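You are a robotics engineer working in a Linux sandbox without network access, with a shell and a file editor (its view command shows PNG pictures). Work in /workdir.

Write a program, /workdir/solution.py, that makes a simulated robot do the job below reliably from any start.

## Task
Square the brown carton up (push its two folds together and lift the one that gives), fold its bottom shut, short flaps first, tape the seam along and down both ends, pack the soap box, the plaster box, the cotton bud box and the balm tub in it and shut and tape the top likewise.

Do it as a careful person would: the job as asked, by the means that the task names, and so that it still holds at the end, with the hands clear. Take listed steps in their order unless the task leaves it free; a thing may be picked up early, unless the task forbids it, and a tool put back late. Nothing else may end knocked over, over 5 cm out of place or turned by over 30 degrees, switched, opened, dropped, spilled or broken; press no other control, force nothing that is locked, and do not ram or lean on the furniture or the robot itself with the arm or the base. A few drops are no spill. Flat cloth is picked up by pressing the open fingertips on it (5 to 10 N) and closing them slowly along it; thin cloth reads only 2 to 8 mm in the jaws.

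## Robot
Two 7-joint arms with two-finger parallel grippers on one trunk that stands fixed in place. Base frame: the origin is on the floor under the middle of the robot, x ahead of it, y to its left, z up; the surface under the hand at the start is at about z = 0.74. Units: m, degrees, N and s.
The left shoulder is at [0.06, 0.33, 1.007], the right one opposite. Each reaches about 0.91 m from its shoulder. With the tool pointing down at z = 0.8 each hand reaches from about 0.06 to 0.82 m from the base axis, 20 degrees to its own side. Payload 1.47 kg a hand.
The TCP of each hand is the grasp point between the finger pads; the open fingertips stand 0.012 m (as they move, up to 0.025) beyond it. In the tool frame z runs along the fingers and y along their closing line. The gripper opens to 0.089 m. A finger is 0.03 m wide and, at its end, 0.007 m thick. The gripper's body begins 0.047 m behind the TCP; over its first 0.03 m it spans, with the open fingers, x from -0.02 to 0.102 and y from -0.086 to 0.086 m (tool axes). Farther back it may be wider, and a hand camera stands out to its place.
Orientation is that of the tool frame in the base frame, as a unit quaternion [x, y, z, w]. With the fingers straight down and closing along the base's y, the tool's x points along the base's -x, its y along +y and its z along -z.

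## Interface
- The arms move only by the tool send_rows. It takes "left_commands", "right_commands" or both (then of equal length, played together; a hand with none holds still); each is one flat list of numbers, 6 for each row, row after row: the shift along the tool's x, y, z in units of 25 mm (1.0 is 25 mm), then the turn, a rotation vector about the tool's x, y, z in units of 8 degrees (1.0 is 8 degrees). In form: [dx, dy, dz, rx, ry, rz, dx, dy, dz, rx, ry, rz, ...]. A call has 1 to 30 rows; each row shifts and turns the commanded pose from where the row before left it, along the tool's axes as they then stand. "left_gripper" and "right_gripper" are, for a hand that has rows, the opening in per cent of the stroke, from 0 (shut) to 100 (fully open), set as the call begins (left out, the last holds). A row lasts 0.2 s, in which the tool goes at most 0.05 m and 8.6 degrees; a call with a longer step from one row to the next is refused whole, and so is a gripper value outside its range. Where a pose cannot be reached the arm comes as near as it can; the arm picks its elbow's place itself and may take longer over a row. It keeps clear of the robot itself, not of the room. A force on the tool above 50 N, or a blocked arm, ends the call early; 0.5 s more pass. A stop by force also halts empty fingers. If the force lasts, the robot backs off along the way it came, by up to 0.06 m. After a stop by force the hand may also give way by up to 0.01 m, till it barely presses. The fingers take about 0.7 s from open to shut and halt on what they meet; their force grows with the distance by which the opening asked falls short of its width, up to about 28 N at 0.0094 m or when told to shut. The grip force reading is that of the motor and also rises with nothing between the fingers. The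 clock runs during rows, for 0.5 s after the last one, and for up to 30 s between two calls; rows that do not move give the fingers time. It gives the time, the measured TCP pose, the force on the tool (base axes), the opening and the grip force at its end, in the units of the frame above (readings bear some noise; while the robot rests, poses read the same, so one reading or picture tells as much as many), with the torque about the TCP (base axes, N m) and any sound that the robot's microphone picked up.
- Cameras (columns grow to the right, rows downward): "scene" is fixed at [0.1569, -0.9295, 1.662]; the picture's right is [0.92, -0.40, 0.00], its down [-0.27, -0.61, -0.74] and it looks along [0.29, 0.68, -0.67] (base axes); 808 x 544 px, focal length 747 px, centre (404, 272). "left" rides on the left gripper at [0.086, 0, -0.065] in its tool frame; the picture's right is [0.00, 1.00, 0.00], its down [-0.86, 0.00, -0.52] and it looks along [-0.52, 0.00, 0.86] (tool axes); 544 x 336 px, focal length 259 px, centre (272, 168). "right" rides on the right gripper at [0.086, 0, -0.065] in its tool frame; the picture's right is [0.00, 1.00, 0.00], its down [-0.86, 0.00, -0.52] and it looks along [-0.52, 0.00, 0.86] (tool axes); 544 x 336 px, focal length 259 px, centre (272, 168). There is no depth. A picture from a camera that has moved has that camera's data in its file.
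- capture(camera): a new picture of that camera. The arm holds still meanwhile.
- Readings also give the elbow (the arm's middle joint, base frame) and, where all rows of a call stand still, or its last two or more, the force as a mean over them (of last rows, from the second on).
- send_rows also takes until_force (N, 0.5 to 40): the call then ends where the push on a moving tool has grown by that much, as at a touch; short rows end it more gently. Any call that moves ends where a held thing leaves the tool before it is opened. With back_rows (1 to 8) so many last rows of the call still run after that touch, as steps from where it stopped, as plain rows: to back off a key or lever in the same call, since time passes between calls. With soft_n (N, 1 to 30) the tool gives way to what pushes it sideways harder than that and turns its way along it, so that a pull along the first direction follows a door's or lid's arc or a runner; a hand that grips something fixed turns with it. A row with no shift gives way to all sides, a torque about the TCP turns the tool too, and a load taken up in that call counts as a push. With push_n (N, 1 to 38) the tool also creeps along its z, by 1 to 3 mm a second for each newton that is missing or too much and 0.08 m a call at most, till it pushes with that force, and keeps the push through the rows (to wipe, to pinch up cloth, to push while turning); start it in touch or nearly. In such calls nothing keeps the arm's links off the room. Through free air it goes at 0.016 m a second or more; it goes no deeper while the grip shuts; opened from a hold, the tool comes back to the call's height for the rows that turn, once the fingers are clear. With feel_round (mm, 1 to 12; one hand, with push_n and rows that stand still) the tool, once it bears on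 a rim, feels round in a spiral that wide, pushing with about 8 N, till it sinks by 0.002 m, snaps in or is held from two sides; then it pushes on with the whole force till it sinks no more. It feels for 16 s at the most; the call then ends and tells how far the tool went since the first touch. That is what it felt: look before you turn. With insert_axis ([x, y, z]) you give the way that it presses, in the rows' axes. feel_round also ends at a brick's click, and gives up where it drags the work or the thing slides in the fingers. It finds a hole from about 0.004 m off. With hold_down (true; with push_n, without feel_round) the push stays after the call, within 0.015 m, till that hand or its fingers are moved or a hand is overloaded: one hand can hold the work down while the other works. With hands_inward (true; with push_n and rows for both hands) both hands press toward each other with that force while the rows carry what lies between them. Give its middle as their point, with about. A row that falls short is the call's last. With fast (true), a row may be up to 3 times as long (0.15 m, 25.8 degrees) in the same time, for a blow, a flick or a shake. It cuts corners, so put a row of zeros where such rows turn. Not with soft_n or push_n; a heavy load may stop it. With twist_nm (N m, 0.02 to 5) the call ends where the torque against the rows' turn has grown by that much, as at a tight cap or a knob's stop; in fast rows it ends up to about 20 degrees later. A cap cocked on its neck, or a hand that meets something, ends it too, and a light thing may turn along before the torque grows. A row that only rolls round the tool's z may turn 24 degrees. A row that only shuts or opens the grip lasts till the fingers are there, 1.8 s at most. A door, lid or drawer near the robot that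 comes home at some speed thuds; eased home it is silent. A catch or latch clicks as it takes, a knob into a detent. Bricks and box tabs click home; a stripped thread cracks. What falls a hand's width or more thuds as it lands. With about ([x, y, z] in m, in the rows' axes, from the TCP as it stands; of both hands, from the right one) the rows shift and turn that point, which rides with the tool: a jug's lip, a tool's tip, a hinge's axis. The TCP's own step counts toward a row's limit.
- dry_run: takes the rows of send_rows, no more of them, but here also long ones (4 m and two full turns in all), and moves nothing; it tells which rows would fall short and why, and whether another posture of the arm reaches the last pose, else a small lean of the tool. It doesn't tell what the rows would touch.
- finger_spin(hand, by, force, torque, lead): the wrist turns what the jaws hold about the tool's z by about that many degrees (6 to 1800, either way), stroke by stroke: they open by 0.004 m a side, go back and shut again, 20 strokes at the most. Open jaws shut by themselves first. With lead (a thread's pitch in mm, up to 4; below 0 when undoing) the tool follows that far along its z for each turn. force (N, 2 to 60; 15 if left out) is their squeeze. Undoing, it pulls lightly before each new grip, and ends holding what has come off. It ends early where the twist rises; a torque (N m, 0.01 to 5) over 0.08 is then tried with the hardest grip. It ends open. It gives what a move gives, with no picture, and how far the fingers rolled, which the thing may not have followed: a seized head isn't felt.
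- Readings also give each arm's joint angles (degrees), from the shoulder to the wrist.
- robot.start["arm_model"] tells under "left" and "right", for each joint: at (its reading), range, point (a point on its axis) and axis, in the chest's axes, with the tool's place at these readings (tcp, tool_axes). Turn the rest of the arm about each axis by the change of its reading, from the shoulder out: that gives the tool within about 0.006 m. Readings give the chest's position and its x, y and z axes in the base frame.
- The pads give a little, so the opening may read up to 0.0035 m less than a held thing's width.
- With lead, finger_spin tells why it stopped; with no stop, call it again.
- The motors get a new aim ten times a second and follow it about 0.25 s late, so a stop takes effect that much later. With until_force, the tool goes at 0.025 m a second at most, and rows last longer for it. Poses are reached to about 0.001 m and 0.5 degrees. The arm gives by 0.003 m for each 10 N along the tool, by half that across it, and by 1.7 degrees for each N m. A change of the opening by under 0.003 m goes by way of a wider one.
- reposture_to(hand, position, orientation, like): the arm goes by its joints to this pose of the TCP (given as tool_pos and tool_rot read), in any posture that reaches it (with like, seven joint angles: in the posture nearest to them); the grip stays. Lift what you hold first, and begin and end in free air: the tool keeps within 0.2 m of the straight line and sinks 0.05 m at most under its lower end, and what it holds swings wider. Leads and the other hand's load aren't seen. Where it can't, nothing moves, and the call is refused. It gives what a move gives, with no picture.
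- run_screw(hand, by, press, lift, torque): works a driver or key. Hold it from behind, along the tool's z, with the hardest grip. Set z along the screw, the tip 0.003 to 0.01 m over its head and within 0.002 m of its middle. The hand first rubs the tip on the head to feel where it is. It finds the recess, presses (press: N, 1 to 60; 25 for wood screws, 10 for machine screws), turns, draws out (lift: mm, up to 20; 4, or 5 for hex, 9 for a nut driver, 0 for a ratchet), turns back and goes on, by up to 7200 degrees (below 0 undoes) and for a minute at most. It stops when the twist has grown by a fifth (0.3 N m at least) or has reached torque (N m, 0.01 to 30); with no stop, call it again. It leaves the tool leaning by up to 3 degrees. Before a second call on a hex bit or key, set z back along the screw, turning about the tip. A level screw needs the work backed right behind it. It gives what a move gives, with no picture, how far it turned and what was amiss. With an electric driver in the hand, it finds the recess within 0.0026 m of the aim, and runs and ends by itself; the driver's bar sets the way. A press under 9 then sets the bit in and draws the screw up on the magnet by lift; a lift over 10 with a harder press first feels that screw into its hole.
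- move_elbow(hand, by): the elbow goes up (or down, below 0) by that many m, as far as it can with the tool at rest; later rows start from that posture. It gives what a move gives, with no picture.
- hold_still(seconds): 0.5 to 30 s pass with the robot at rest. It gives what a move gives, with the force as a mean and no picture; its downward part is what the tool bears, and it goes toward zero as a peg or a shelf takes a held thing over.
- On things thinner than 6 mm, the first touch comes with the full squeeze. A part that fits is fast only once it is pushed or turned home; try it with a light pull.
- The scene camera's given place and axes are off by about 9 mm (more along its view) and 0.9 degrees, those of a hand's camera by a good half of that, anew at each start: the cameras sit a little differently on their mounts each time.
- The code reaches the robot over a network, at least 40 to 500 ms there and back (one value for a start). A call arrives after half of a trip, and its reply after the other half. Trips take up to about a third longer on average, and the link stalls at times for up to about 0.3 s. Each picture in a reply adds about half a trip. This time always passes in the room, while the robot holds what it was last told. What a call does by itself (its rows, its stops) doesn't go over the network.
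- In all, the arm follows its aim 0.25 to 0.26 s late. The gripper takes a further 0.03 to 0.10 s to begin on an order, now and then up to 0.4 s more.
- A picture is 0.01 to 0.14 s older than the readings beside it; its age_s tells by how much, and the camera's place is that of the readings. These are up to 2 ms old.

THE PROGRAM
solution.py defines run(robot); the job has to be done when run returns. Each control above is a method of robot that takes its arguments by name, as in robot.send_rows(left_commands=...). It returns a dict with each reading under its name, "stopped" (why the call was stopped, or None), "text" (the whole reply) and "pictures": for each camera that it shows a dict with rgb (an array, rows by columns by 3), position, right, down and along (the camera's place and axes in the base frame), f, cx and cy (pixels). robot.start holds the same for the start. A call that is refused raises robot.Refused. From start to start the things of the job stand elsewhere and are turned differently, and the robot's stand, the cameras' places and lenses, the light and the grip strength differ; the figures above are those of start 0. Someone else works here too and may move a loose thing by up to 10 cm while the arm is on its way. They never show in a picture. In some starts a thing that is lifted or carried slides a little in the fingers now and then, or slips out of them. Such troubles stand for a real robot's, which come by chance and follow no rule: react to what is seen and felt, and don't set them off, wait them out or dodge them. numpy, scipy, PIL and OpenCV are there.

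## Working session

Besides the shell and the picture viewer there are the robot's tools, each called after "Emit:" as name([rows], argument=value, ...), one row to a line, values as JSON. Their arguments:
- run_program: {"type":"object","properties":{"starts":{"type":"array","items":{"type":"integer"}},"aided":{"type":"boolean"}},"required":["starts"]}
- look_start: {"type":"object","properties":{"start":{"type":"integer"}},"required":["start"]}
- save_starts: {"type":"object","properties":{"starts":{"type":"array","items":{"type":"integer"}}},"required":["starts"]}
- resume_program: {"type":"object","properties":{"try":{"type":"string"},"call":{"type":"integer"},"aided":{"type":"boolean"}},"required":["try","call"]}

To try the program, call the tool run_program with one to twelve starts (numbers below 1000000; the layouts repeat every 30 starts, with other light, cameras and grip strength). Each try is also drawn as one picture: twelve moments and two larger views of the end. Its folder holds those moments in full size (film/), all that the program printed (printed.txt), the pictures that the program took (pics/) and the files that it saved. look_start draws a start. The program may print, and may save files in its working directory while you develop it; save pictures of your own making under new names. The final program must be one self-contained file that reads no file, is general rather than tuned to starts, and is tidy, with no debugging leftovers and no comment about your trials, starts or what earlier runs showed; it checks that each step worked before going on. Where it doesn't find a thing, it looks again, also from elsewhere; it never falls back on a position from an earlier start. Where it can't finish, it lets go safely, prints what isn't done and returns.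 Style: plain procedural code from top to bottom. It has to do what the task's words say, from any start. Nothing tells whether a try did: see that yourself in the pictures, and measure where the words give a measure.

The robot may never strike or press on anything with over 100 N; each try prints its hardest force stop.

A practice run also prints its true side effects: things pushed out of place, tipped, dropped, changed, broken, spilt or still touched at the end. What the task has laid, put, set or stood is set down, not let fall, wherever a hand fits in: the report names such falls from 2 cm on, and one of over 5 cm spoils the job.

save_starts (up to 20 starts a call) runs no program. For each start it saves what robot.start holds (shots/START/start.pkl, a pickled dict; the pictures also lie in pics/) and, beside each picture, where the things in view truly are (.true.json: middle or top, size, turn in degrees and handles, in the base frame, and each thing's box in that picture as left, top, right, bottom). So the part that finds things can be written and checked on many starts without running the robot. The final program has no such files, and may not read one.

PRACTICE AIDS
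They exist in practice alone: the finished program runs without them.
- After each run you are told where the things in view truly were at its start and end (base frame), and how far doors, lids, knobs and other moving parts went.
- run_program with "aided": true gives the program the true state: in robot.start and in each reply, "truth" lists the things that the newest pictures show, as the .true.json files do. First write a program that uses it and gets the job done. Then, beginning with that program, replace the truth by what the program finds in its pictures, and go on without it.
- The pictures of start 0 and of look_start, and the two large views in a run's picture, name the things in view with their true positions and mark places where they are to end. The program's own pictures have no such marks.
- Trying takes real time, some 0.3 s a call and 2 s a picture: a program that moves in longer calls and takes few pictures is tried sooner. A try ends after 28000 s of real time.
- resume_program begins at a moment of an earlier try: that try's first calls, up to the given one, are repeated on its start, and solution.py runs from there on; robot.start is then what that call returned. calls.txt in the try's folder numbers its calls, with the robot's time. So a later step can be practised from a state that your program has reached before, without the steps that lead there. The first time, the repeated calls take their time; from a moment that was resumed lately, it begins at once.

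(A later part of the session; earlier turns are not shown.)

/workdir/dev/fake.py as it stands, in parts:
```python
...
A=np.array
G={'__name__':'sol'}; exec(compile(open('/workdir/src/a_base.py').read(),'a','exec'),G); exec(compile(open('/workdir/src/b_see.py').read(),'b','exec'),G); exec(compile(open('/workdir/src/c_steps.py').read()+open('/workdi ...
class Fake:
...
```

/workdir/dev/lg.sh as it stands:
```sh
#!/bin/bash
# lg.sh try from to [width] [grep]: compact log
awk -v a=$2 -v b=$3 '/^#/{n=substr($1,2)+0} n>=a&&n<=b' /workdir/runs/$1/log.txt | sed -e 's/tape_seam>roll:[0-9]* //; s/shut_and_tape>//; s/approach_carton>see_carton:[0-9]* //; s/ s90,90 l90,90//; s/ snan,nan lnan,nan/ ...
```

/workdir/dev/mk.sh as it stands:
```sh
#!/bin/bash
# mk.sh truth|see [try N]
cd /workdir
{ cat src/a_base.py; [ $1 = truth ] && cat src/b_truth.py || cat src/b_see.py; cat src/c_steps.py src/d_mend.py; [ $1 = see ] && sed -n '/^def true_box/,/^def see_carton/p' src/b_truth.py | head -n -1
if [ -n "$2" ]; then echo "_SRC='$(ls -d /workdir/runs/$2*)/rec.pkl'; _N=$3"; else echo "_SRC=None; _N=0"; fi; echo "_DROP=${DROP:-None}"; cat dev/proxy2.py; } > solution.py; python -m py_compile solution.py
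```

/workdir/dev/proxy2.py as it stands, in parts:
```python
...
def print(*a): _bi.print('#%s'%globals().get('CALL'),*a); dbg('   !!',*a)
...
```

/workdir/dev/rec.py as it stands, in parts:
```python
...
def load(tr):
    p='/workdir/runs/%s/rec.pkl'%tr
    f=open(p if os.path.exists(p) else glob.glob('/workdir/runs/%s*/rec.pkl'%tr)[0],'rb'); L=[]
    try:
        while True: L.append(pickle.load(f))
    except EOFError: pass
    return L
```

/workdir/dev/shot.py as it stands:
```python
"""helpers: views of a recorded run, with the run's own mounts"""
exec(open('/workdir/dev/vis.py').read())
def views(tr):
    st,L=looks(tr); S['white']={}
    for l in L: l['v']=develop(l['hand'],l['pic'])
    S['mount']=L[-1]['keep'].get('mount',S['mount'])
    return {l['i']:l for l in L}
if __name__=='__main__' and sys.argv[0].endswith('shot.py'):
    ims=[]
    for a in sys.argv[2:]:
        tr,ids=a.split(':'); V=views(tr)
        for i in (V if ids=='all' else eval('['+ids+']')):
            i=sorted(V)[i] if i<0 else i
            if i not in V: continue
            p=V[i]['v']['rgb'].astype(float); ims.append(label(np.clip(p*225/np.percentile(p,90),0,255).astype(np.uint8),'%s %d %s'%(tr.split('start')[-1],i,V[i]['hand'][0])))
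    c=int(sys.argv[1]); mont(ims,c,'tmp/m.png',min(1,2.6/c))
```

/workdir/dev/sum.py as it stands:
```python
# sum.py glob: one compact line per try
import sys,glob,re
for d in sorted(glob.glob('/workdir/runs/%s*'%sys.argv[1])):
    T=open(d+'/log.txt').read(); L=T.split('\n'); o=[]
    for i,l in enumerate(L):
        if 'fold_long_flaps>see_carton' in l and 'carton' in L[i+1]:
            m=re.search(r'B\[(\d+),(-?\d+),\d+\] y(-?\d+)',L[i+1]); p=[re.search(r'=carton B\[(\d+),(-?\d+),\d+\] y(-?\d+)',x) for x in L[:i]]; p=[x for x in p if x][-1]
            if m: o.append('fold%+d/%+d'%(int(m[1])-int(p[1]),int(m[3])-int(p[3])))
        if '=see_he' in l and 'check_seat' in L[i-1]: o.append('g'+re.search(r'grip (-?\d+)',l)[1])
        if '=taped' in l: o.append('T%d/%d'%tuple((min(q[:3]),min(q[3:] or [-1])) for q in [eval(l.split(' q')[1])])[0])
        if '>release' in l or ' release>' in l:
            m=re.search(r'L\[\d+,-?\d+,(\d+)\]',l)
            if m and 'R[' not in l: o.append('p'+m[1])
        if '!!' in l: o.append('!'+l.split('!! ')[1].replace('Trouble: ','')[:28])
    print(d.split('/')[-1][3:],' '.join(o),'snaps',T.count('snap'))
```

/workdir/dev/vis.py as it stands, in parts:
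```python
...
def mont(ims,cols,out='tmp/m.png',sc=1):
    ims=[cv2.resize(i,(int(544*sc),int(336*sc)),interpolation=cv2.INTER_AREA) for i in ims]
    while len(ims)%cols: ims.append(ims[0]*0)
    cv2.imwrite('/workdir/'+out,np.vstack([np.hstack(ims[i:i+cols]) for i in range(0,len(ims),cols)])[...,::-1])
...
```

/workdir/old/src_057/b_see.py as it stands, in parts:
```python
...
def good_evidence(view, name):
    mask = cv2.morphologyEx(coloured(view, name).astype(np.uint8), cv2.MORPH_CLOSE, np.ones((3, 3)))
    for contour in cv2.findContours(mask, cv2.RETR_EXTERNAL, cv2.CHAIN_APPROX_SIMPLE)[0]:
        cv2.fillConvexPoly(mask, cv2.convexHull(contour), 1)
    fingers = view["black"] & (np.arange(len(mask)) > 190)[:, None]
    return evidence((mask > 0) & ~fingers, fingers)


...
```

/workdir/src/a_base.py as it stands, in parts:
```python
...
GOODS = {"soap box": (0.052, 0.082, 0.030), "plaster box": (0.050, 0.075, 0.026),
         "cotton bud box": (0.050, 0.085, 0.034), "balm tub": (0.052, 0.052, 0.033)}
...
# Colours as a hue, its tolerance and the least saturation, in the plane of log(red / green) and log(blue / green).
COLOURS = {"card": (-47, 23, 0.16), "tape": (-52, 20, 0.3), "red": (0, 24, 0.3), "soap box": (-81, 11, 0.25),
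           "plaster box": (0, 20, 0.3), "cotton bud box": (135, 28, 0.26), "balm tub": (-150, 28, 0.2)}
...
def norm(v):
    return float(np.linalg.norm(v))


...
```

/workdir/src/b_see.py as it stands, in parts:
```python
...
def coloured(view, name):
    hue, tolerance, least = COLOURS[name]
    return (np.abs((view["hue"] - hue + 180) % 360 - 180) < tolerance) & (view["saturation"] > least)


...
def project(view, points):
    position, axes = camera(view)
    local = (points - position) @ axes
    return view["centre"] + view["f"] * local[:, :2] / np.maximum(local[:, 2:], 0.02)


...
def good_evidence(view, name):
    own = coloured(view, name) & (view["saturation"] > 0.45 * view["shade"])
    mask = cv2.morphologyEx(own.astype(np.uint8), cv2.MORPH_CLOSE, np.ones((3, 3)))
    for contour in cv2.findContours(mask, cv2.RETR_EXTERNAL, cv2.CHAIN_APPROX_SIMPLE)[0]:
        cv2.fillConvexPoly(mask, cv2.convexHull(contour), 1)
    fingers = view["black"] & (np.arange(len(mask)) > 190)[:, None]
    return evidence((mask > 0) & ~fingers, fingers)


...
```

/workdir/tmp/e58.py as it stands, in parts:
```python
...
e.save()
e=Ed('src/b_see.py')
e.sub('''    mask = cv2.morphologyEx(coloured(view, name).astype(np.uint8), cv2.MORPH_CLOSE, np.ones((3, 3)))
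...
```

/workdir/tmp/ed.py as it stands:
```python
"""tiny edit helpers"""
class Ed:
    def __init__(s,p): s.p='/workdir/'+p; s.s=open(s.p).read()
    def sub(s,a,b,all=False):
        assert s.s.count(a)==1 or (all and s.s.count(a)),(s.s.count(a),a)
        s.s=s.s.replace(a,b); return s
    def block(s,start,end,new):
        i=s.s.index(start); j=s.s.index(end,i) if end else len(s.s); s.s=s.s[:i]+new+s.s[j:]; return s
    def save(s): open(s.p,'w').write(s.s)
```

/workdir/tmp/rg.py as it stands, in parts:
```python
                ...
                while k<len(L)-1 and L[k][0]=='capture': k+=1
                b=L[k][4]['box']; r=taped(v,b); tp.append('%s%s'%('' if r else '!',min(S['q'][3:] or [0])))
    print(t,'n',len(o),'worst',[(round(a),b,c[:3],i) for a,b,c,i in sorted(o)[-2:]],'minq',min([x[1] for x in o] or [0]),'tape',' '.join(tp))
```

```bash
cd /workdir; sed -i 's/b=L\[k\]\[4\]/b=L[min(k,len(L)-1)][4]/' tmp/rg.py; timeout 560 python tmp/rg.py
```

```text
054_start27 n 10 worst [(999, 13, 'bal', 282), (999, 14, 'bal', 311)] minq 13 tape 10 9 10 9
054_start34 n 10 worst [(2, 32, 'pla', 264), (2, 33, 'soa', 233)] minq 19 tape 9 12 8 10
054_start53 n 37 worst [(5, 18, 'bal', 469), (6, 20, 'bal', 404)] minq 15 tape 9 10
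054_start66 n 10 worst [(999, 14, 'bal', 288), (999, 14, 'bal', 318)] minq 13 tape 11 11 12 8
054_start68 n 10 worst [(999, 13, 'bal', 224), (999, 13, 'bal', 284)] minq 12 tape 8 11
054_start77 n 10 worst [(2, 43, 'cot', 255), (2, 43, 'cot', 224)] minq 26 tape 12 16 8 11
054_start84 n 13 worst [(4, 33, 'pla', 234), (4, 32, 'pla', 265)] minq 26 tape 9 11 9 9
054_start85 n 12 worst [(4, 30, 'bal', 355), (4, 28, 'bal', 314)] minq 28 tape 17 21 11 8
055_start34 n 11 worst [(3, 33, 'soa', 255), (999, 12, 'bal', 398)] minq 12 tape 9 14 8 10
055_start53 n 14 worst [(5, 49, 'pla', 229), (5, 49, 'pla', 258)] minq 15 tape 8 11 !1 !0 10 9
055_start66 n 10 worst [(999, 13, 'bal', 288), (999, 14, 'bal', 318)] minq 13 tape 10 15 13 10
055_start68 n 10 worst [(999, 12, 'bal', 393), (999, 12, 'bal', 422)] minq 12 tape 10 !0 12 17 11 10
056_start100 n 10 worst [(4, 16, 'bal', 227), (999, 14, 'bal', 259)] minq 14 tape 13 9
056_start107 n 10 worst [(17, 15, 'cot', 257), (999, 13, 'cot', 226)] minq 13 tape 7 7 9 8
056_start114 n 10 worst [(1, 26, 'bal', 320), (1, 26, 'bal', 290)] minq 26 tape 8 10 9 11
056_start115 n 10 worst [(6, 16, 'bal', 262), (6, 15, 'bal', 294)] minq 15 tape 9 10 10 9
056_start116 n 10 worst [(999, 14, 'bal', 225), (999, 14, 'bal', 257)] minq 10 tape 11 10 10 8
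056_start98 n 0 worst [] minq 0 tape 
057_start100 n 13 worst [(4, 17, 'bal', 279), (5, 17, 'bal', 258)] minq 14 tape 14 10 10 10
057_start115 n 10 worst [(6, 16, 'bal', 229), (9, 22, 'cot', 229)] minq 15 tape 10 11 9 9
057_start123 n 14 worst [(2, 43, 'cot', 429), (2, 43, 'cot', 491)] minq 26 tape 7 24 8 21 8 13
057_start98 n 10 worst [(999, 11, 'bal', 266), (999, 11, 'bal', 295)] minq 10 tape 8 9 8 7
```

```bash
cd /workdir; grep -h -A1 "find_good>look_down.*PIC" runs/05[4567]*/log.txt | grep "=good" | awk '{print $NF}' | tr -d q | sort -n | tr '\n' ' '; cat > tmp/rg2.py <<'E'
import sys,glob
exec(open('/workdir/dev/shot.py').read().split("if __name__")[0])
ims=[]
for t,i,name in (('054_start27',311,'balm tub'),('055_start68',422,'balm tub'),('056_start107',226,'cotton bud box'),('057_start98',295,'balm tub'),('056_start116',225,'balm tub'),('057_start115',229,'cotton bud box')):
    V=views(t); v=V[i]['v']; L=load(t); T={x['name']:x for x in L[i][2].get('truth',[])}
    c=project(v,np.array([T[name]['centre']]))[0].astype(int); sl=np.s_[max(c[1]-42,0):c[1]+42,max(c[0]-68,0):c[0]+68]
    a=v['rgb'][sl]; m1=coloured(v,name)[sl]; m2=(m1&(v['saturation']>.45*v['shade'])[sl])
    ims+= [cv2.resize(x,(544,336),interpolation=cv2.INTER_NEAREST) for x in (a,np.dstack([m1*255,m2*255,(good_evidence(v,name)[sl]>0)*255]).astype(np.uint8))]
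mont(ims,4,'tmp/m.png',.6)
E
python tmp/rg2.py
```

```text
15 23 24 26 26 26 26 28 28 28 28 28 28 28 28 28 28 28 29 29 30 30 30 30 30 31 31 32 32 32 32 32 32 32 32 32 32 32 32 32 32 32 32 33 33 33 33 33 33 33 33 33 33 33 33 34 34 34 34 34 34 34 34 34 34 34 34 34 34 34 35 35 35 35 35 35 36 36 36 36 36 36 37 37 37 37 37 38 38 38 38 38 39 39 39 39 40 40 40 40 40 40 40 41 41 42 42 42 42 42 43 43 43 44 44 46 49 49 
```

View /workdir/tmp/m.png

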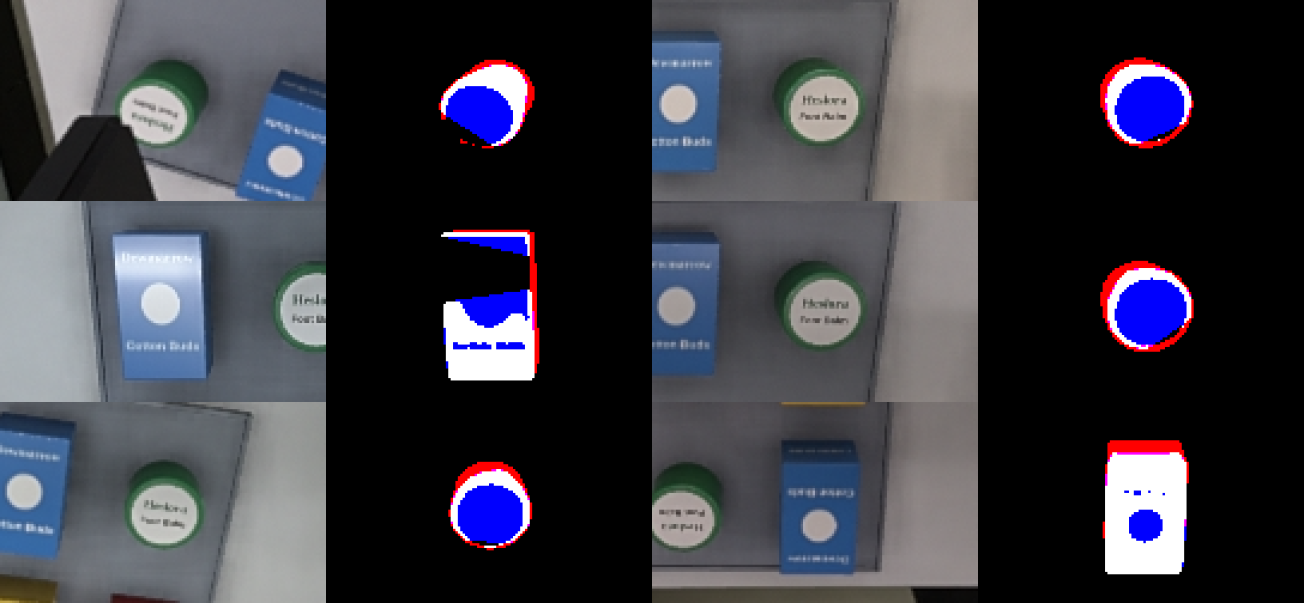

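```bash
cd /workdir; cat > tmp/rg3.py <<'E'
import sys,glob
exec(open('/workdir/dev/shot.py').read().split("if __name__")[0])
R={n:([],[]) for n in GOODS}
for d in sorted(glob.glob('/workdir/runs/05[4567]*')):
    t=d.split('/')[-1]; V=views(t); L=load(t)
    for i,l in V.items():
        v=l['v']; fr=[f[0] for f in L[i][3]]
        T={x['name']:x for x in L[i][2].get('truth',[])}
        if 'take_good' in fr or 'fetch_good' in fr:
            for name in GOODS:
                m=cv2.morphologyEx(coloured(v,name).astype(np.uint8),cv2.MORPH_CLOSE,np.ones((3,3)))
                n,lab,st,mid=cv2.connectedComponentsWithStats(m)
                c=project(v,np.array([T[name]['centre']]))[0] if name in T else None
                for k in range(1,n):
                    if st[k,4]>150:
                        own=c is not None and norm(mid[k]-c)<35
                        R[name][0 if own else 1].append((round(float(v['saturation'][lab==k].mean()),2),round(float(v['shade'][lab==k].mean()),2),int(st[k,4]),t[4:],i))
for n,(a,b) in R.items():
    print(n,len(a),len(b)); f=lambda x:x[0]-.15*x[1]
    print('  own',sorted(a,key=f)[:5],'max area',max(x[2] for x in a)); print('  other big',sorted([x for x in b if x[2]>600],key=f)[::max(1,len([x for x in b if x[2]>600])//8)])
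E
python tmp/rg3.py
```

```text
soap box 117 61
  own [(0.63, 0.42, 1857, 'start27', 229), (0.74, 1.13, 1341, 'start100', 359), (0.71, 0.92, 1326, 'start100', 361), (0.76, 1.19, 1611, 'start100', 365), (0.65, 0.38, 2895, 'start53', 258)] max area 13623
  other big [(0.29, 2.51, 719, 'start98', 233), (0.27, 2.33, 685, 'start123', 491), (0.28, 2.37, 944, 'start123', 491), (0.28, 2.07, 873, 'start123', 523), (0.27, 1.79, 7085, 'start123', 424), (0.27, 1.75, 4142, 'start123', 411), (0.26, 1.67, 1041, 'start123', 523), (0.26, 1.66, 1935, 'start123', 429), (0.26, 1.61, 2467, 'start123', 462), (0.26, 1.56, 1863, 'start123', 462), (0.26, 1.48, 2001, 'start123', 523), (0.26, 1.43, 1534, 'start123', 429), (0.26, 1.39, 1645, 'start123', 491)]
plaster box 220 20
  own [(0.64, 0.88, 1381, 'start100', 361), (0.58, 0.41, 1415, 'start123', 426), (0.61, 0.56, 1500, 'start53', 253), (0.64, 0.59, 1795, 'start27', 229), (0.64, 0.59, 1784, 'start27', 282)] max area 12419
  other big [(0.75, 0.78, 982, 'start100', 363), (0.81, 0.99, 1438, 'start100', 359), (0.84, 0.97, 1251, 'start100', 363), (0.86, 1.0, 2471, 'start100', 361), (0.88, 0.89, 1147, 'start100', 359), (1.04, 1.51, 631, 'start85', 326), (1.09, 1.05, 1925, 'start100', 361)]
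cotton bud box 185 43
  own [(0.35, 0.44, 1222, 'start53', 290), (0.35, 0.44, 1215, 'start53', 318), (0.36, 0.45, 1245, 'start53', 230), (0.36, 0.45, 1281, 'start53', 229), (0.36, 0.45, 1325, 'start53', 289)] max area 12827
  other big [(0.33, 0.27, 1928, 'start98', 236), (0.41, 0.29, 4510, 'start68', 365), (0.59, 1.34, 1107, 'start53', 292), (0.61, 1.39, 1052, 'start53', 264), (0.54, 0.88, 2956, 'start53', 362), (0.61, 1.11, 909, 'start84', 268), (0.61, 0.5, 2898, 'start77', 227), (0.64, 0.56, 4481, 'start66', 262), (0.7, 0.68, 4350, 'start100', 262)]
balm tub 258 1
  own [(0.34, 0.79, 310, 'start53', 253), (0.35, 0.75, 298, 'start34', 393), (0.35, 0.73, 292, 'start34', 395), (0.36, 0.75, 328, 'start53', 255), (0.36, 0.71, 412, 'start84', 325)] max area 4331
  other big [(0.56, 0.91, 1573, 'start100', 282)]
```

```bash
cd /workdir; cat > tmp/e.py <<'E'
import sys; sys.path.insert(0,'/workdir/tmp')
from ed import Ed
Ed('src/b_see.py').sub('''    own = coloured(view, name) & (view["saturation"] > 0.45 * view["shade"])
    mask = cv2.morphologyEx(own.astype(np.uint8)''','''    mask = cv2.morphologyEx(coloured(view, name).astype(np.uint8)''').save()
Ed('src/a_base.py').sub('"soap box": (-81, 11, 0.25)','"soap box": (-81, 11, 0.34)').save()
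E
python tmp/e.py; timeout 560 python tmp/rg.py
```

```text
054_start27 n 10 worst [(2, 40, 'cot', 311), (2, 40, 'cot', 282)] minq 23 tape 10 9 10 9
054_start34 n 10 worst [(2, 32, 'pla', 264), (2, 33, 'soa', 233)] minq 27 tape 9 12 8 10
054_start53 n 37 worst [(6, 33, 'bal', 345), (6, 33, 'bal', 404)] minq 32 tape 9 10
054_start66 n 10 worst [(2, 37, 'soa', 227), (2, 24, 'pla', 227)] minq 24 tape 11 11 12 8
054_start68 n 10 worst [(1, 38, 'cot', 224), (1, 39, 'cot', 284)] minq 28 tape 8 11
054_start77 n 10 worst [(2, 26, 'bal', 314), (2, 26, 'bal', 255)] minq 26 tape 12 16 8 11
054_start84 n 13 worst [(3, 32, 'pla', 265), (3, 33, 'pla', 234)] minq 26 tape 9 11 9 9
054_start85 n 12 worst [(3, 30, 'bal', 355), (3, 30, 'bal', 314)] minq 28 tape 17 21 11 8
055_start34 n 11 worst [(1, 42, 'cot', 315), (3, 33, 'soa', 255)] minq 24 tape 9 14 8 10
055_start53 n 14 worst [(5, 32, 'bal', 258), (5, 33, 'bal', 318)] minq 29 tape 8 11 !1 !0 10 9
055_start66 n 10 worst [(2, 37, 'soa', 228), (2, 27, 'pla', 228)] minq 27 tape 10 15 13 10
055_start68 n 10 worst [(1, 40, 'cot', 393), (1, 38, 'cot', 362)] minq 28 tape 10 !0 12 17 11 10
056_start100 n 10 worst [(2, 41, 'cot', 259), (2, 41, 'cot', 289)] minq 28 tape 13 9
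056_start107 n 10 worst [(2, 26, 'bal', 257), (3, 32, 'soa', 226)] minq 26 tape 7 7 9 8
056_start114 n 10 worst [(1, 35, 'soa', 230), (1, 42, 'cot', 290)] minq 26 tape 8 10 9 11
056_start115 n 10 worst [(2, 30, 'bal', 231), (3, 30, 'bal', 324)] minq 28 tape 9 10 10 9
056_start116 n 10 worst [(2, 38, 'cot', 257), (2, 37, 'soa', 225)] minq 28 tape 11 10 10 8
056_start98 n 0 worst [] minq 0 tape 
057_start100 n 13 worst [(2, 41, 'cot', 225), (2, 39, 'cot', 308)] minq 28 tape 14 10 10 10
057_start115 n 10 worst [(2, 30, 'bal', 262), (2, 30, 'bal', 324)] minq 28 tape 10 11 9 9
057_start123 n 14 worst [(2, 43, 'cot', 411), (2, 43, 'cot', 491)] minq 26 tape 7 24 8 21 8 13
057_start98 n 10 worst [(2, 28, 'bal', 328), (2, 33, 'pla', 266)] minq 28 tape 8 9 8 7
```

```bash
cd /workdir; bash dev/mk.sh see
```

```text
(no output)
```

Emit:
run_program(starts=[120,122,125,127,129,131], aided=true)

```text
start 120: the program ran to its end; ended at 1009 s after 487 calls; force stops 0; side effects: none; picture: runs/058_start120/film.png
truly, at the start (base frame, m): brown carton middle [0.421, -0.005, 0.742], turned -90.0 degrees; soap box middle [0.374, 0.305, 0.761], turned -90.0 degrees; brown carton inside top [0.376, -0.005, 0.818], turned -90.0 degrees; plaster box middle [0.374, 0.215, 0.759], turned -90.0 degrees; cotton bud box middle [0.496, 0.305, 0.763], turned -90.0 degrees; balm tub middle [0.496, 0.215, 0.762], turned -90.0 degrees; goods board middle [0.436, 0.26, 0.744], turned -90.0 degrees; brown carton back wall middle [0.421, -0.155, 0.751], turned to 178.0 degrees (shut 90.0, open 0.0); brown carton back bottom flap middle [0.332, -0.155, 0.751], turned to 0.0 degrees (shut 90.0, open 0.0); brown carton right wall middle [0.421, -0.19, 0.744],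 turned to 2.0 degrees (shut 90.0, open 0.0); brown carton right bottom flap middle [0.336, -0.19, 0.744], turned to -0.0 degrees (shut 90.0, open 0.0); brown carton front bottom flap middle [0.332, -0.005, 0.742], turned to 0.0 degrees (shut 90.0, open 0.0); brown carton left wall middle [0.421, 0.03, 0.748], turned to 2.0 degrees (shut 90.0, open 0.0); brown carton left bottom flap middle [0.336, 0.03, 0.748], turned to 0.0 degrees (shut 90.0, open 0.0); brown carton back top flap middle [0.51, -0.155, 0.751], turned to 0.0 degrees (shut 90.0, open 0.0); brown carton right top flap middle [0.506, -0.19, 0.744], turned to -0.0 degrees (shut 90.0, open 0.0)
truly, at the end (base frame, m): brown carton middle [0.489, -0.088, 0.792], turned -90.0 degrees; brown carton right top flap middle [0.412, -0.161, 0.839], turned to 90.0 degrees (shut 90.0, open 0.0); brown carton left top flap middle [0.412, -0.014, 0.839], turned to 90.0 degrees (shut 90.0, open 0.0); brown carton right wall middle [0.412, -0.199, 0.792], turned to 89.9 degrees (shut 90.0, open 0.0); brown carton left wall middle [0.413, 0.024, 0.792], turned to 89.9 degrees (shut 90.0, open 0.0); red tape gun middle [0.447, -0.403, 0.769], turned -6.0 degrees; goods board middle [0.436, 0.26, 0.744], turned -90.0 degrees; brown carton back top flap middle [0.374, -0.088, 0.843], turned to 90.3 degrees (shut 90.0, open 0.0); brown carton front top flap middle [0.451, -0.088, 0.843], turned to 90.3 degrees (shut 90.0, open 0.0); brown carton back wall middle [0.335, -0.087, 0.792], turned to 90.1 degrees (shut 90.0, open 0.0); leaflet middle [0.785, -0.142, 0.873], turned -88.0 degrees
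truly, parts that move: brown carton back wall turns from 90 (shut) to 0 (open) degrees: 178 at the start, 45 to 178 on the way, 90.1 at the end; brown carton back bottom flap turns from 90 (shut) to 0 (open) degrees: 0 at the start, 0 to 90.3 on the way, 90 at the end; brown carton right wall turns from 90 (shut) to 0 (open) degrees: 2 at the start, 2 to 135 on the way, 89.9 at the end; brown carton right bottom flap turns from 90 (shut) to 0 (open) degrees: -0 at the start, -0 to 142.9 on the way, 89.7 at the end; brown carton front bottom flap turns from 90 (shut) to 0 (open) degrees: 0 at the start, 0 to 90.3 on the way, 90 at the end; brown carton left wall turns from 90 (shut) to 0 (open) degrees: 2 at the start, 2 to 135 on the way, 89.9 at the end; brown carton left bottom flap turns from 90 (shut) to 0 (open) degrees: 0 at the start, 0 to 141.3 on the way, 89.7 at the end; brown carton back top flap turns from 90 (shut) to 0 (open) degrees: 0 at the start, -2.7 to 90.3 on the way, 90.3 at the end
calls 487

start 122: the program ran to its end; ended at 1080 s after 483 calls; force stops 0; side effects: none; picture: runs/058_start122/film.png
truly, at the start (base frame, m): brown carton middle [0.421, -0.055, 0.742], turned -90.0 degrees; soap box middle [0.441, 0.28, 0.761], turned 59.0 degrees; brown carton inside top [0.376, -0.055, 0.818], turned -90.0 degrees; plaster box middle [0.488, 0.357, 0.759], turned 59.0 degrees; cotton bud box middle [0.337, 0.344, 0.763], turned 59.0 degrees; balm tub middle [0.383, 0.421, 0.762], turned 59.0 degrees; goods board middle [0.411, 0.351, 0.744], turned 59.0 degrees; brown carton left wall middle [0.421, -0.02, 0.748], turned to 2.0 degrees (shut 90.0, open 0.0); brown carton left bottom flap middle [0.336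, -0.02, 0.748], turned to 0.0 degrees (shut 90.0, open 0.0); brown carton front bottom flap middle [0.332, -0.055, 0.742], turned to 0.0 degrees (shut 90.0, open 0.0); brown carton left top flap middle [0.506, -0.02, 0.748], turned to 0.0 degrees (shut 90.0, open 0.0); brown carton front top flap middle [0.51, -0.055, 0.742], turned to 0.0 degrees (shut 90.0, open 0.0); brown carton back wall middle [0.421, -0.205, 0.751], turned to 178.0 degrees (shut 90.0, open 0.0); brown carton back bottom flap middle [0.332, -0.205, 0.751], turned to 0.0 degrees (shut 90.0, open 0.0); brown carton back top flap middle [0.51, -0.205, 0.751], turned to 0.0 degrees (shut 90.0, open 0.0); brown carton right wall middle [0.421, -0.24, 0.744], turned to 2.0 degrees (shut 90.0, open 0.0)
truly, at the end (base frame, m): brown carton middle [0.49, -0.086, 0.792], turned -89.0 degrees; brown carton right top flap middle [0.413, -0.161, 0.839], turned to 90.0 degrees (shut 90.0, open 0.0); brown carton left top flap middle [0.412, -0.013, 0.839], turned to 90.0 degrees (shut 90.0, open 0.0); brown carton right wall middle [0.414, -0.199, 0.792], turned to 89.6 degrees (shut 90.0, open 0.0); brown carton left wall middle [0.412, 0.025, 0.792], turned to 89.6 degrees (shut 90.0, open 0.0); brown carton back top flap middle [0.374, -0.088, 0.843], turned to 90.3 degrees (shut 90.0, open 0.0); brown carton front top flap middle [0.452, -0.086, 0.843], turned to 90.3 degrees (shut 90.0, open 0.0); red tape gun middle [0.486, -0.462, 0.769], turned 3.0 degrees; brown carton back wall middle [0.336, -0.088, 0.792], turned to 90.4 degrees (shut 90.0, open 0.0); goods board middle [0.411, 0.351, 0.744], turned 59.0 degrees; leaflet middle [0.795, -0.18, 0.873], turned -93.0 degrees
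truly, parts that move: brown carton left wall turns from 90 (shut) to 0 (open) degrees: 2 at the start, 2 to 135 on the way, 89.6 at the end; brown carton left bottom flap turns from 90 (shut) to 0 (open) degrees: 0 at the start, 0 to 141 on the way, 89.7 at the end; brown carton front bottom flap turns from 90 (shut) to 0 (open) degrees: 0 at the start, 0 to 90.3 on the way, 90 at the end; brown carton left top flap turns from 90 (shut) to 0 (open) degrees: 0 at the start, 0 to 137.8 on the way, 90 at the end; brown carton front top flap turns from 90 (shut) to 0 (open) degrees: 0 at the start, -2.8 to 90.3 on the way, 90.3 at the end; brown carton back wall turns from 90 (shut) to 0 (open) degrees: 178 at the start, 45 to 178 on the way, 90.4 at the end; brown carton back bottom flap turns from 90 (shut) to 0 (open) degrees: 0 at the start, 0 to 90.3 on the way, 90 at the end; brown carton back top flap turns from 90 (shut) to 0 (open) degrees: 0 at the start, -2.6 to 90.3 on the way, 90.3 at the end
calls 483

start 125: the program ran to its end; ended at 1311 s after 537 calls; force stops 0; side effects: none; picture: runs/058_start125/film.png
truly, at the start (base frame, m): brown carton middle [0.571, -0.005, 0.742], turned -90.0 degrees; soap box middle [0.524, 0.305, 0.761], turned -90.0 degrees; brown carton inside top [0.526, -0.005, 0.818], turned -90.0 degrees; plaster box middle [0.524, 0.215, 0.759], turned -90.0 degrees; cotton bud box middle [0.646, 0.305, 0.763], turned -90.0 degrees; balm tub middle [0.646, 0.215, 0.762], turned -90.0 degrees; brown carton back bottom flap middle [0.482, -0.155, 0.751], turned to 0.0 degrees (shut 90.0, open 0.0); brown carton right bottom flap middle [0.486, -0.19, 0.744], turned to -0.0 degrees (shut 90.0,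 open 0.0); brown carton back wall middle [0.571, -0.155, 0.751], turned to 178.0 degrees (shut 90.0, open 0.0); brown carton right wall middle [0.571, -0.19, 0.744], turned to 2.0 degrees (shut 90.0, open 0.0); brown carton front bottom flap middle [0.482, -0.005, 0.742], turned to 0.0 degrees (shut 90.0, open 0.0); brown carton left bottom flap middle [0.486, 0.03, 0.748], turned to 0.0 degrees (shut 90.0, open 0.0); goods board middle [0.586, 0.26, 0.744], turned -90.0 degrees; brown carton left wall middle [0.571, 0.03, 0.748], turned to 2.0 degrees (shut 90.0, open 0.0); brown carton back top flap middle [0.66, -0.155, 0.751], turned to 0.0 degrees (shut 90.0, open 0.0); brown carton right top flap middle [0.656, -0.19, 0.744], turned to -0.0 degrees (shut 90.0, open 0.0)
truly, at the end (base frame, m): brown carton middle [0.575, -0.083, 0.792], turned -90.0 degrees; plaster box middle [0.476, -0.132, 0.76], turned -4.0 degrees; cotton bud box middle [0.542, -0.039, 0.764], turned 179.0 degrees; red tape gun middle [0.571, -0.435, 0.767], turned 14.0 degrees; brown carton right top flap middle [0.499, -0.158, 0.841], turned to 87.3 degrees (shut 90.0, open 0.0); brown carton right wall middle [0.499, -0.196, 0.792], turned to 89.7 degrees (shut 90.0, open 0.0); brown carton front top flap middle [0.544, -0.084, 0.866], turned to 53.2 degrees (shut 90.0, open 0.0); brown carton back top flap middle [0.452, -0.085, 0.866], turned to 53.1 degrees (shut 90.0, open 0.0); brown carton right bottom flap middle [0.499, -0.158, 0.745], turned to 89.7 degrees (shut 90.0, open 0.0); goods board middle [0.586, 0.26, 0.744], turned -90.0 degrees; brown carton back wall middle [0.421, -0.085, 0.792], turned to 90.3 degrees (shut 90.0, open 0.0)
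truly, parts that move: brown carton back bottom flap turns from 90 (shut) to 0 (open) degrees: 0 at the start, 0 to 90.3 on the way, 90 at the end; brown carton right bottom flap turns from 90 (shut) to 0 (open) degrees: -0 at the start, -0 to 142.6 on the way, 89.7 at the end; brown carton back wall turns from 90 (shut) to 0 (open) degrees: 178 at the start, 45 to 178 on the way, 90.3 at the end; brown carton right wall turns from 90 (shut) to 0 (open) degrees: 2 at the start, 2 to 135 on the way, 89.7 at the end; brown carton front bottom flap turns from 90 (shut) to 0 (open) degrees: 0 at the start, 0 to 90.3 on the way, 90 at the end; brown carton left bottom flap turns from 90 (shut) to 0 (open) degrees: 0 at the start, 0 to 141.9 on the way, 89.7 at the end; brown carton left wall turns from 90 (shut) to 0 (open) degrees: 2 at the start, 2 to 135 on the way, 89.7 at the end; brown carton back top flap turns from 90 (shut) to 0 (open) degrees: 0 at the start, -2.5 to 90.3 on the way, 53.1 at the end
#405 Trouble: a thing slipped out of the right hand
#444 Trouble: a hand met something on its way
#462 Trouble: a hand met something on its way
#480 Trouble: a hand met something on its way
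#498 Trouble: a hand met something on its way
#516 Trouble: a hand met something on its way
#534 Trouble: a hand met something on its way
#534 Not done: shut and tape the top
calls 537

start 127: the program ran to its end; ended at 945 s after 481 calls; force stops 0; side effects: none; picture: runs/058_start127/film.png
truly, at the start (base frame, m): brown carton middle [0.521, -0.055, 0.742], turned -90.0 degrees; soap box middle [0.474, 0.255, 0.761], turned -90.0 degrees; brown carton inside top [0.476, -0.055, 0.818], turned -90.0 degrees; plaster box middle [0.474, 0.165, 0.759], turned -90.0 degrees; cotton bud box middle [0.596, 0.255, 0.763], turned -90.0 degrees; balm tub middle [0.596, 0.165, 0.762], turned -90.0 degrees; brown carton back bottom flap middle [0.432, -0.205, 0.751], turned to 0.0 degrees (shut 90.0, open 0.0); brown carton back wall middle [0.521, -0.205, 0.751], turned to 178.0 degrees (shut 90.0, open 0.0); brown carton front bottom flap middle [0.432, -0.055, 0.742], turned to 0.0 degrees (shut 90.0, open 0.0); brown carton left bottom flap middle [0.436, -0.02, 0.748], turned to 0.0 degrees (shut 90.0, open 0.0); goods board middle [0.536, 0.21, 0.744], turned -90.0 degrees; brown carton left wall middle [0.521, -0.02, 0.748], turned to 2.0 degrees (shut 90.0, open 0.0); brown carton back top flap middle [0.61, -0.205, 0.751], turned to 0.0 degrees (shut 90.0, open 0.0); brown carton front top flap middle [0.61, -0.055, 0.742], turned to 0.0 degrees (shut 90.0, open 0.0); brown carton left top flap middle [0.606, -0.02, 0.748], turned to 0.0 degrees (shut 90.0, open 0.0); red tape gun middle [0.657, -0.441, 0.769], turned -4.0 degrees
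truly, at the end (base frame, m): brown carton middle [0.513, -0.09, 0.792], turned -91.0 degrees; brown carton right top flap middle [0.435, -0.162, 0.839], turned to 90.0 degrees (shut 90.0, open 0.0); brown carton left top flap middle [0.438, -0.015, 0.839], turned to 90.0 degrees (shut 90.0, open 0.0); brown carton right wall middle [0.434, -0.2, 0.792], turned to 89.8 degrees (shut 90.0, open 0.0); brown carton left wall middle [0.439, 0.024, 0.792], turned to 89.8 degrees (shut 90.0, open 0.0); goods board middle [0.536, 0.21, 0.744], turned -90.0 degrees; brown carton back top flap middle [0.398, -0.088, 0.843], turned to 90.3 degrees (shut 90.0, open 0.0); brown carton front top flap middle [0.475, -0.089, 0.843], turned to 90.3 degrees (shut 90.0, open 0.0); brown carton back wall middle [0.36, -0.087, 0.792], turned to 90.2 degrees (shut 90.0, open 0.0); red tape gun middle [0.648, -0.441, 0.769], turned -5.0 degrees
truly, parts that move: brown carton back bottom flap turns from 90 (shut) to 0 (open) degrees: 0 at the start, 0 to 90.3 on the way, 90 at the end; brown carton back wall turns from 90 (shut) to 0 (open) degrees: 178 at the start, 45 to 178 on the way, 90.2 at the end; brown carton front bottom flap turns from 90 (shut) to 0 (open) degrees: 0 at the start, 0 to 90.3 on the way, 90 at the end; brown carton left bottom flap turns from 90 (shut) to 0 (open) degrees: 0 at the start, 0 to 140.9 on the way, 89.7 at the end; brown carton left wall turns from 90 (shut) to 0 (open) degrees: 2 at the start, 2 to 135 on the way, 89.8 at the end; brown carton back top flap turns from 90 (shut) to 0 (open) degrees: 0 at the start, -3.5 to 90.3 on the way, 90.3 at the end; brown carton front top flap turns from 90 (shut) to 0 (open) degrees: 0 at the start, -2.6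 to 90.3 on the way, 90.3 at the end; brown carton left top flap turns from 90 (shut) to 0 (open) degrees: 0 at the start, 0 to 136.8 on the way, 90 at the end
calls 481

start 129: the program ran to its end; ended at 944 s after 487 calls; force stops 0; side effects: none; picture: runs/058_start129/film.png
truly, at the start (base frame, m): brown carton middle [0.521, -0.055, 0.742], turned -90.0 degrees; soap box middle [0.576, 0.418, 0.761], turned -125.0 degrees; brown carton inside top [0.476, -0.055, 0.818], turned -90.0 degrees; plaster box middle [0.524, 0.345, 0.759], turned -125.0 degrees; cotton bud box middle [0.675, 0.348, 0.763], turned -125.0 degrees; balm tub middle [0.623, 0.274, 0.762], turned -125.0 degrees; brown carton back bottom flap middle [0.432, -0.205, 0.751], turned to 0.0 degrees (shut 90.0, open 0.0); brown carton back wall middle [0.521, -0.205, 0.751], turned to 178.0 degrees (shut 90.0, open 0.0); brown carton front bottom flap middle [0.432, -0.055, 0.742], turned to 0.0 degrees (shut 90.0, open 0.0); brown carton right bottom flap middle [0.436, -0.24, 0.744], turned to -0.0 degrees (shut 90.0, open 0.0); brown carton left bottom flap middle [0.436, -0.02, 0.748], turned to 0.0 degrees (shut 90.0, open 0.0); brown carton right wall middle [0.521, -0.24, 0.744], turned to 2.0 degrees (shut 90.0, open 0.0); brown carton left wall middle [0.521, -0.02, 0.748], turned to 2.0 degrees (shut 90.0, open 0.0); brown carton back top flap middle [0.61, -0.205, 0.751], turned to 0.0 degrees (shut 90.0, open 0.0); brown carton front top flap middle [0.61, -0.055, 0.742], turned to 0.0 degrees (shut 90.0, open 0.0); brown carton right top flap middle [0.606, -0.24, 0.744], turned to -0.0 degrees (shut 90.0, open 0.0)
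truly, at the end (base frame, m): brown carton middle [0.51, -0.085, 0.792], turned -91.0 degrees; brown carton left top flap middle [0.434, -0.011, 0.839], turned to 90.0 degrees (shut 90.0, open 0.0); brown carton right top flap middle [0.432, -0.158, 0.839], turned to 90.0 degrees (shut 90.0, open 0.0); brown carton left wall middle [0.435, 0.028, 0.792], turned to 89.9 degrees (shut 90.0, open 0.0); brown carton right wall middle [0.431, -0.196, 0.792], turned to 89.9 degrees (shut 90.0, open 0.0); brown carton back top flap middle [0.394, -0.084, 0.843], turned to 90.3 degrees (shut 90.0, open 0.0); brown carton front top flap middle [0.472, -0.085, 0.843], turned to 90.3 degrees (shut 90.0, open 0.0); brown carton back wall middle [0.356, -0.083, 0.792], turned to 90.1 degrees (shut 90.0, open 0.0); red tape gun middle [0.594, -0.475, 0.769], turned 13.0 degrees; goods board middle [0.6, 0.346, 0.744], turned -125.0 degrees
truly, parts that move: brown carton back bottom flap turns from 90 (shut) to 0 (open) degrees: 0 at the start, 0 to 90.3 on the way, 90 at the end; brown carton back wall turns from 90 (shut) to 0 (open) degrees: 178 at the start, 45 to 178 on the way, 90.1 at the end; brown carton front bottom flap turns from 90 (shut) to 0 (open) degrees: 0 at the start, 0 to 90.3 on the way, 90 at the end; brown carton right bottom flap turns from 90 (shut) to 0 (open) degrees: -0 at the start, -0 to 141.1 on the way, 89.7 at the end; brown carton left bottom flap turns from 90 (shut) to 0 (open) degrees: 0 at the start, 0 to 142.1 on the way, 89.7 at the end; brown carton right wall turns from 90 (shut) to 0 (open) degrees: 2 at the start, 2 to 135 on the way, 89.9 at the end; brown carton left wall turns from 90 (shut) to 0 (open) degrees: 2 at the start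, 2 to 135 on the way, 89.9 at the end; brown carton back top flap turns from 90 (shut) to 0 (open) degrees: 0 at the start, -2.9 to 90.3 on the way, 90.3 at the end
calls 487

start 131: the program ran to its end; ended at 1201 s after 520 calls; force stops 0; side effects: none; picture: runs/058_start131/film.png
truly, at the start (base frame, m): brown carton middle [0.521, -0.055, 0.742], turned -90.0 degrees; soap box middle [0.474, 0.255, 0.761], turned -90.0 degrees; brown carton inside top [0.476, -0.055, 0.818], turned -90.0 degrees; plaster box middle [0.474, 0.165, 0.759], turned -90.0 degrees; cotton bud box middle [0.596, 0.255, 0.763], turned -90.0 degrees; balm tub middle [0.596, 0.165, 0.762], turned -90.0 degrees; brown carton back bottom flap middle [0.432, -0.205, 0.751], turned to 0.0 degrees (shut 90.0, open 0.0); brown carton back wall middle [0.521, -0.205, 0.751], turned to 178.0 degrees (shut 90.0, open 0.0); goods board middle [0.536, 0.21, 0.744], turned -90.0 degrees; brown carton front bottom flap middle [0.432, -0.055, 0.742], turned to 0.0 degrees (shut 90.0, open 0.0); brown carton left bottom flap middle [0.436, -0.02, 0.748], turned to 0.0 degrees (shut 90.0, open 0.0); brown carton left wall middle [0.521, -0.02, 0.748], turned to 2.0 degrees (shut 90.0, open 0.0); brown carton back top flap middle [0.61, -0.205, 0.751], turned to 0.0 degrees (shut 90.0, open 0.0); brown carton front top flap middle [0.61, -0.055, 0.742], turned to 0.0 degrees (shut 90.0, open 0.0); brown carton left top flap middle [0.606, -0.02, 0.748], turned to 0.0 degrees (shut 90.0, open 0.0); red tape gun middle [0.613, -0.451, 0.769], turned 0.0 degrees
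truly, at the end (base frame, m): brown carton middle [0.507, -0.09, 0.792], turned -92.0 degrees; brown carton right top flap middle [0.427, -0.161, 0.839], turned to 90.0 degrees (shut 90.0, open 0.0); brown carton left top flap middle [0.434, -0.014, 0.839], turned to 90.0 degrees (shut 90.0, open 0.0); brown carton left wall middle [0.435, 0.024, 0.792], turned to 89.6 degrees (shut 90.0, open 0.0); brown carton right wall middle [0.426, -0.199, 0.792], turned to 89.6 degrees (shut 90.0, open 0.0); goods board middle [0.536, 0.21, 0.744], turned -90.0 degrees; brown carton back top flap middle [0.392, -0.086, 0.843], turned to 90.3 degrees (shut 90.0, open 0.0); brown carton front top flap middle [0.469, -0.088, 0.843], turned to 90.3 degrees (shut 90.0, open 0.0); brown carton back wall middle [0.354, -0.085, 0.792], turned to 90.4 degrees (shut 90.0, open 0.0); red tape gun middle [0.607, -0.449, 0.769], turned -2.0 degrees
truly, parts that move: brown carton back bottom flap turns from 90 (shut) to 0 (open) degrees: 0 at the start, -1.4 to 90.3 on the way, 90 at the end; brown carton back wall turns from 90 (shut) to 0 (open) degrees: 178 at the start, 45 to 178 on the way, 90.4 at the end; brown carton front bottom flap turns from 90 (shut) to 0 (open) degrees: 0 at the start, -1.5 to 90.3 on the way, 90 at the end; brown carton left bottom flap turns from 90 (shut) to 0 (open) degrees: 0 at the start, 0 to 142.1 on the way, 89.7 at the end; brown carton left wall turns from 90 (shut) to 0 (open) degrees: 2 at the start, 2 to 135 on the way, 89.6 at the end; brown carton back top flap turns from 90 (shut) to 0 (open) degrees: 0 at the start, -2.8 to 90.3 on the way, 90.3 at the end; brown carton front top flap turns from 90 (shut) to 0 (open) degrees: 0 at the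 start, -2.1 to 90.3 on the way, 90.3 at the end; brown carton left top flap turns from 90 (shut) to 0 (open) degrees: 0 at the start, 0 to 136.5 on the way, 90 at the end
#239 Trouble: a thing slipped out of the left hand
calls 520
```

```bash
cd /workdir; python dev/sum.py 058; bash dev/lg.sh 058_start125 398 447 250
```

```text
_start120 fold+6/-6 g-96 g-94 T29/9 T17/8 p784 p785 p786 p783 fold+5/+1 g-97 g-96 T12/9 T10/10 snaps 5
_start122 fold+8/-6 g-98 g-97 T31/8 T9/9 p785 p783 p785 p784 fold-2/+1 g-96 g-96 T13/8 T9/9 snaps 3
_start125 fold+8/-4 g-93 g-93 T35/8 T22/10 p786 p784 p786 p785 fold+2/+0 g-92 !a thing slipped out of the r !a hand met something on its  !a hand met something on its  !a hand met something on its  !a hand met something on its  !a hand met something on its  !a hand met something on its  !Not done: shut and tape the  snaps 1
_start127 fold+9/-4 g-96 g-93 T34/7 T19/10 p786 p786 p785 p783 fold-2/+1 g-98 g-95 T14/11 T13/8 snaps 5
_start129 fold+5/-4 g-95 g-91 T30/13 T20/12 p785 p793 p784 p784 fold+0/-1 g-93 g-93 T14/7 T15/9 snaps 5
_start131 fold+8/-6 g-95 g-92 T31/14 T22/13 !a thing slipped out of the l p785 p786 p786 p785 fold-3/+0 g-95 g-92 T12/9 T14/10 snaps 4
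#398 take_gun>lift_gun:915 t946 L[488,-111,868] F[-4,3,16] w61 R[551,-449,789] F[1,-1,2] w22 B[498,-84,792] y0 W90 up
#399 take_gun>lift_gun:920 t954 L[488,-111,868] F[-4,2,15] w61 R[700,-431,995] F[0,0,-5] w22 tap[756,-408,894] y5 t60
#400 lift_gun>grip:260 t955 L[488,-111,868] F[-4,2,15] w61 R[700,-431,995] F[-1,0,-4] w22
#401 take_gun>lift_gun:922 t957 L[488,-111,868] F[-4,2,15] w61 R[701,-431,1034] F[0,0,-4] w22 tap[756,-408,934] y5 t60
#402 lift_gun>wait:264 t959 L[488,-111,868] F[-5,2,15] w61 R[701,-431,1034] F[0,0,-4] w22
#403 check_seat>see_held_gun:590 PIC right =see_he True roller -15,32,258 tau 94 grip -92,-19,-1 q93
#404 bring_gun>advance:302 t962 L[488,-111,871] F[0,0,5] w62 R[670,-406,1016] F[0,-1,-1] w0 B[498,-84,792] y0 W90 up s90,90 l88,88 STOP row 9 (right hand): the held thing left the tool; the comma
#405 bring_gun>advance:302 t964 L[489,-111,868] F[-2,1,12] w60 B[498,-84,792] y0 W90 up soa[546,-134,762] y-2 t0 !! Trouble: a thing slipped out of the right hand
#406 let_go:1232 t968 L[489,-111,868] F[-2,0,13] w60 R[699,-431,1033] F[1,0,0] w0
#407 let_go:1232 t971 L[488,-109,920] F[0,0,0] w60 B[498,-84,792] y0 W90 up s87,87 l53,53
#408 let_go>rise:291 t973 L[490,-109,992] F[0,0,-1] w60 B[498,-84,792] y1 W90 up s87,87 l53,53 tap[605,-382,789] y32 t90
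#409 let_go>rise:291 t974 L[490,-109,1052] F[0,0,0] w60 R[700,-431,1059] F[0,0,-1] w0
#410 look_down>swing:276 t977 L[458,114,1091] F[0,0,0] w60 q35,-25,0,131,-23,50,46 B[498,-84,792] y0 W90 up s87,87 l53,53
#411 look_down>grip:260 t980 L[458,116,1089] F[0,-1,0] w89
#412 find_carton>look_down:643 PIC left
#413 look_down>swing:276 t983 R[458,-284,1090] F[0,0,0] w0 q9,-39,0,142,-7,45,12
#414 look_down>grip:260 t985 R[458,-284,1090] F[1,0,0] w89
#415 find_carton>look_down:643 PIC right =carton B[500,-83,792] y-0 W90 up f85,85,52,52 q404
#416 find_stray>swing:276 t991 L[350,420,1060] F[0,0,1] w89 q-16,-34,-1,132,0,82,-17
#417 find_stray>swing:276 t993 R[643,-348,1102] F[0,0,0] w89 q12,-1,-11,108,-13,45,5 B[498,-84,792] y0 W90 up snan,87 l53,53
#418 fetch_gun>find_stray:1272 PIC right
#419 find_stray>swing:276 t996 R[565,-454,1095] F[0,0,0] w89 q-11,-17,-7,129,32,32,-37
#420 fetch_gun>find_stray:1272 PIC right B[498,-84,792] y1 W90 up snan,87 l53,nan =gun_in [603,-376,785] y35 up1,10,-1 q172
#421 seize>swing:276 t1001 R[642,-368,1040] F[0,0,0] w89 q-4,26,-2,70,5,88,-41 B[498,-84,792] y0 W90 up s87,87 l53,53
#422 seize>grip:260 t1003 R[642,-368,1040] F[1,0,0] w78
#423 advance>touch:307 t1008 R[642,-367,937] F[0,-1,0] w78
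#424 advance>touch:307 t1013 R[635,-360,836] F[0,0,0] w78
#425 seize>grip:260 t1015 R[636,-360,837] F[1,-1,3] w56 tap[602,-379,789] y34 t90
#426 fetch_gun>seize:1318 t1018 R[642,-369,937] F[0,0,-4] w54 tap[607,-385,887] y33 t85
#427 fetch_gun>set_down:1336 t1020 R[642,-368,960] F[0,0,-4] w54 tap[632,-390,902] y46 t105
#428 fetch_gun>set_down:1336 t1022 R[622,-402,960] F[0,0,-5] w54 tap[607,-415,900] y26 t100
#429 fetch_gun>set_down:1336 t1024 R[602,-435,959] F[0,-1,-4] w54 B[498,-84,792] y0 W90 up snan,87 l53,53 tap[586,-438,899] y4 t95
#430 fetch_gun>set_down:1337 t1027 R[603,-435,939] F[1,0,-4] w54 B[498,-84,792] y0 W90 up s87,87 l53,53 tap[565,-467,900] y15 t133
#431 fetch_gun>set_down:1338 t1033 R[603,-434,831] F[0,1,-2] w54 tap[565,-467,793] y15 t133 STOP row 4 (right hand): the force on the tool changed by as muc
#432 fetch_gun>set_down:1339 t1034 R[602,-434,831] F[0,0,-2] w54 STOP row 1 (right hand): the force on the tool changed by as muc
#433 release>grip:260 t1036 R[603,-434,831] F[0,1,0] w79 tap[564,-459,790] y16 t139
#434 fetch_gun>set_down:1341 t1039 R[603,-382,891] F[1,0,0] w79 tap[564,-439,767] y15 t176
#435 set_down>rise:291 t1041 R[602,-382,1062] F[0,0,0] w79
#436 find_stray>swing:276 t1042 L[350,420,1060] F[1,1,0] w89 q-16,-34,-1,132,-1,82,-17
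#437 find_stray>swing:276 t1045 R[601,-395,1106] F[1,0,0] w79 q5,-7,-9,111,-10,51,-2 B[498,-84,792] y0 W90 up snan,87 l53,53
#438 fetch_gun>find_stray:1272 PIC right
#439 find_stray>swing:276 t1048 R[524,-503,1097] F[0,0,0] w79 q-22,-18,-6,127,32,45,-42 B[498,-84,792] y0 W90 up snan,87 lnan,nan
#440 fetch_gun>find_stray:1272 PIC right =gun_in [564,-438,768] y14 up1,0,-10 q112
#441 seize>swing:276 t1055 R[512,-434,1040] F[0,0,1] w79 q5,-3,-17,108,-1,75,-26 B[498,-84,792] y1 W90 up snan,87 l53,53
#442 seize>grip:260 t1058 R[511,-434,1040] F[0,1,0] w41
#443 advance>touch:307 t1065 R[512,-434,879] F[0,0,0] w41 B[498,-84,792] y0 W90 up s87,87 l53,53
#444 advance>touch:307 t1069 R[512,-434,818] F[-1,0,2] w41 STOP row 3 (right hand): the force on the tool changed by as muc !! Trouble: a hand met something on its way
#445 let_go:1232 t1071 R[510,-433,882] F[1,1,0] w41
#446 let_go:1232 t1075 R[512,-435,1040] F[0,0,0] w41 B[498,-84,792] y1 W90 up snan,87 l53,53
#447 let_go>rise:291 t1076 R[512,-435,1061] F[0,-1,0] w41 B[498,-84,792] y0 W90 up snan,87 l53,53
```

```bash
cd /workdir; python dev/shot.py 2 058_start125:418,420,438,440
```

```text
(no output)
```

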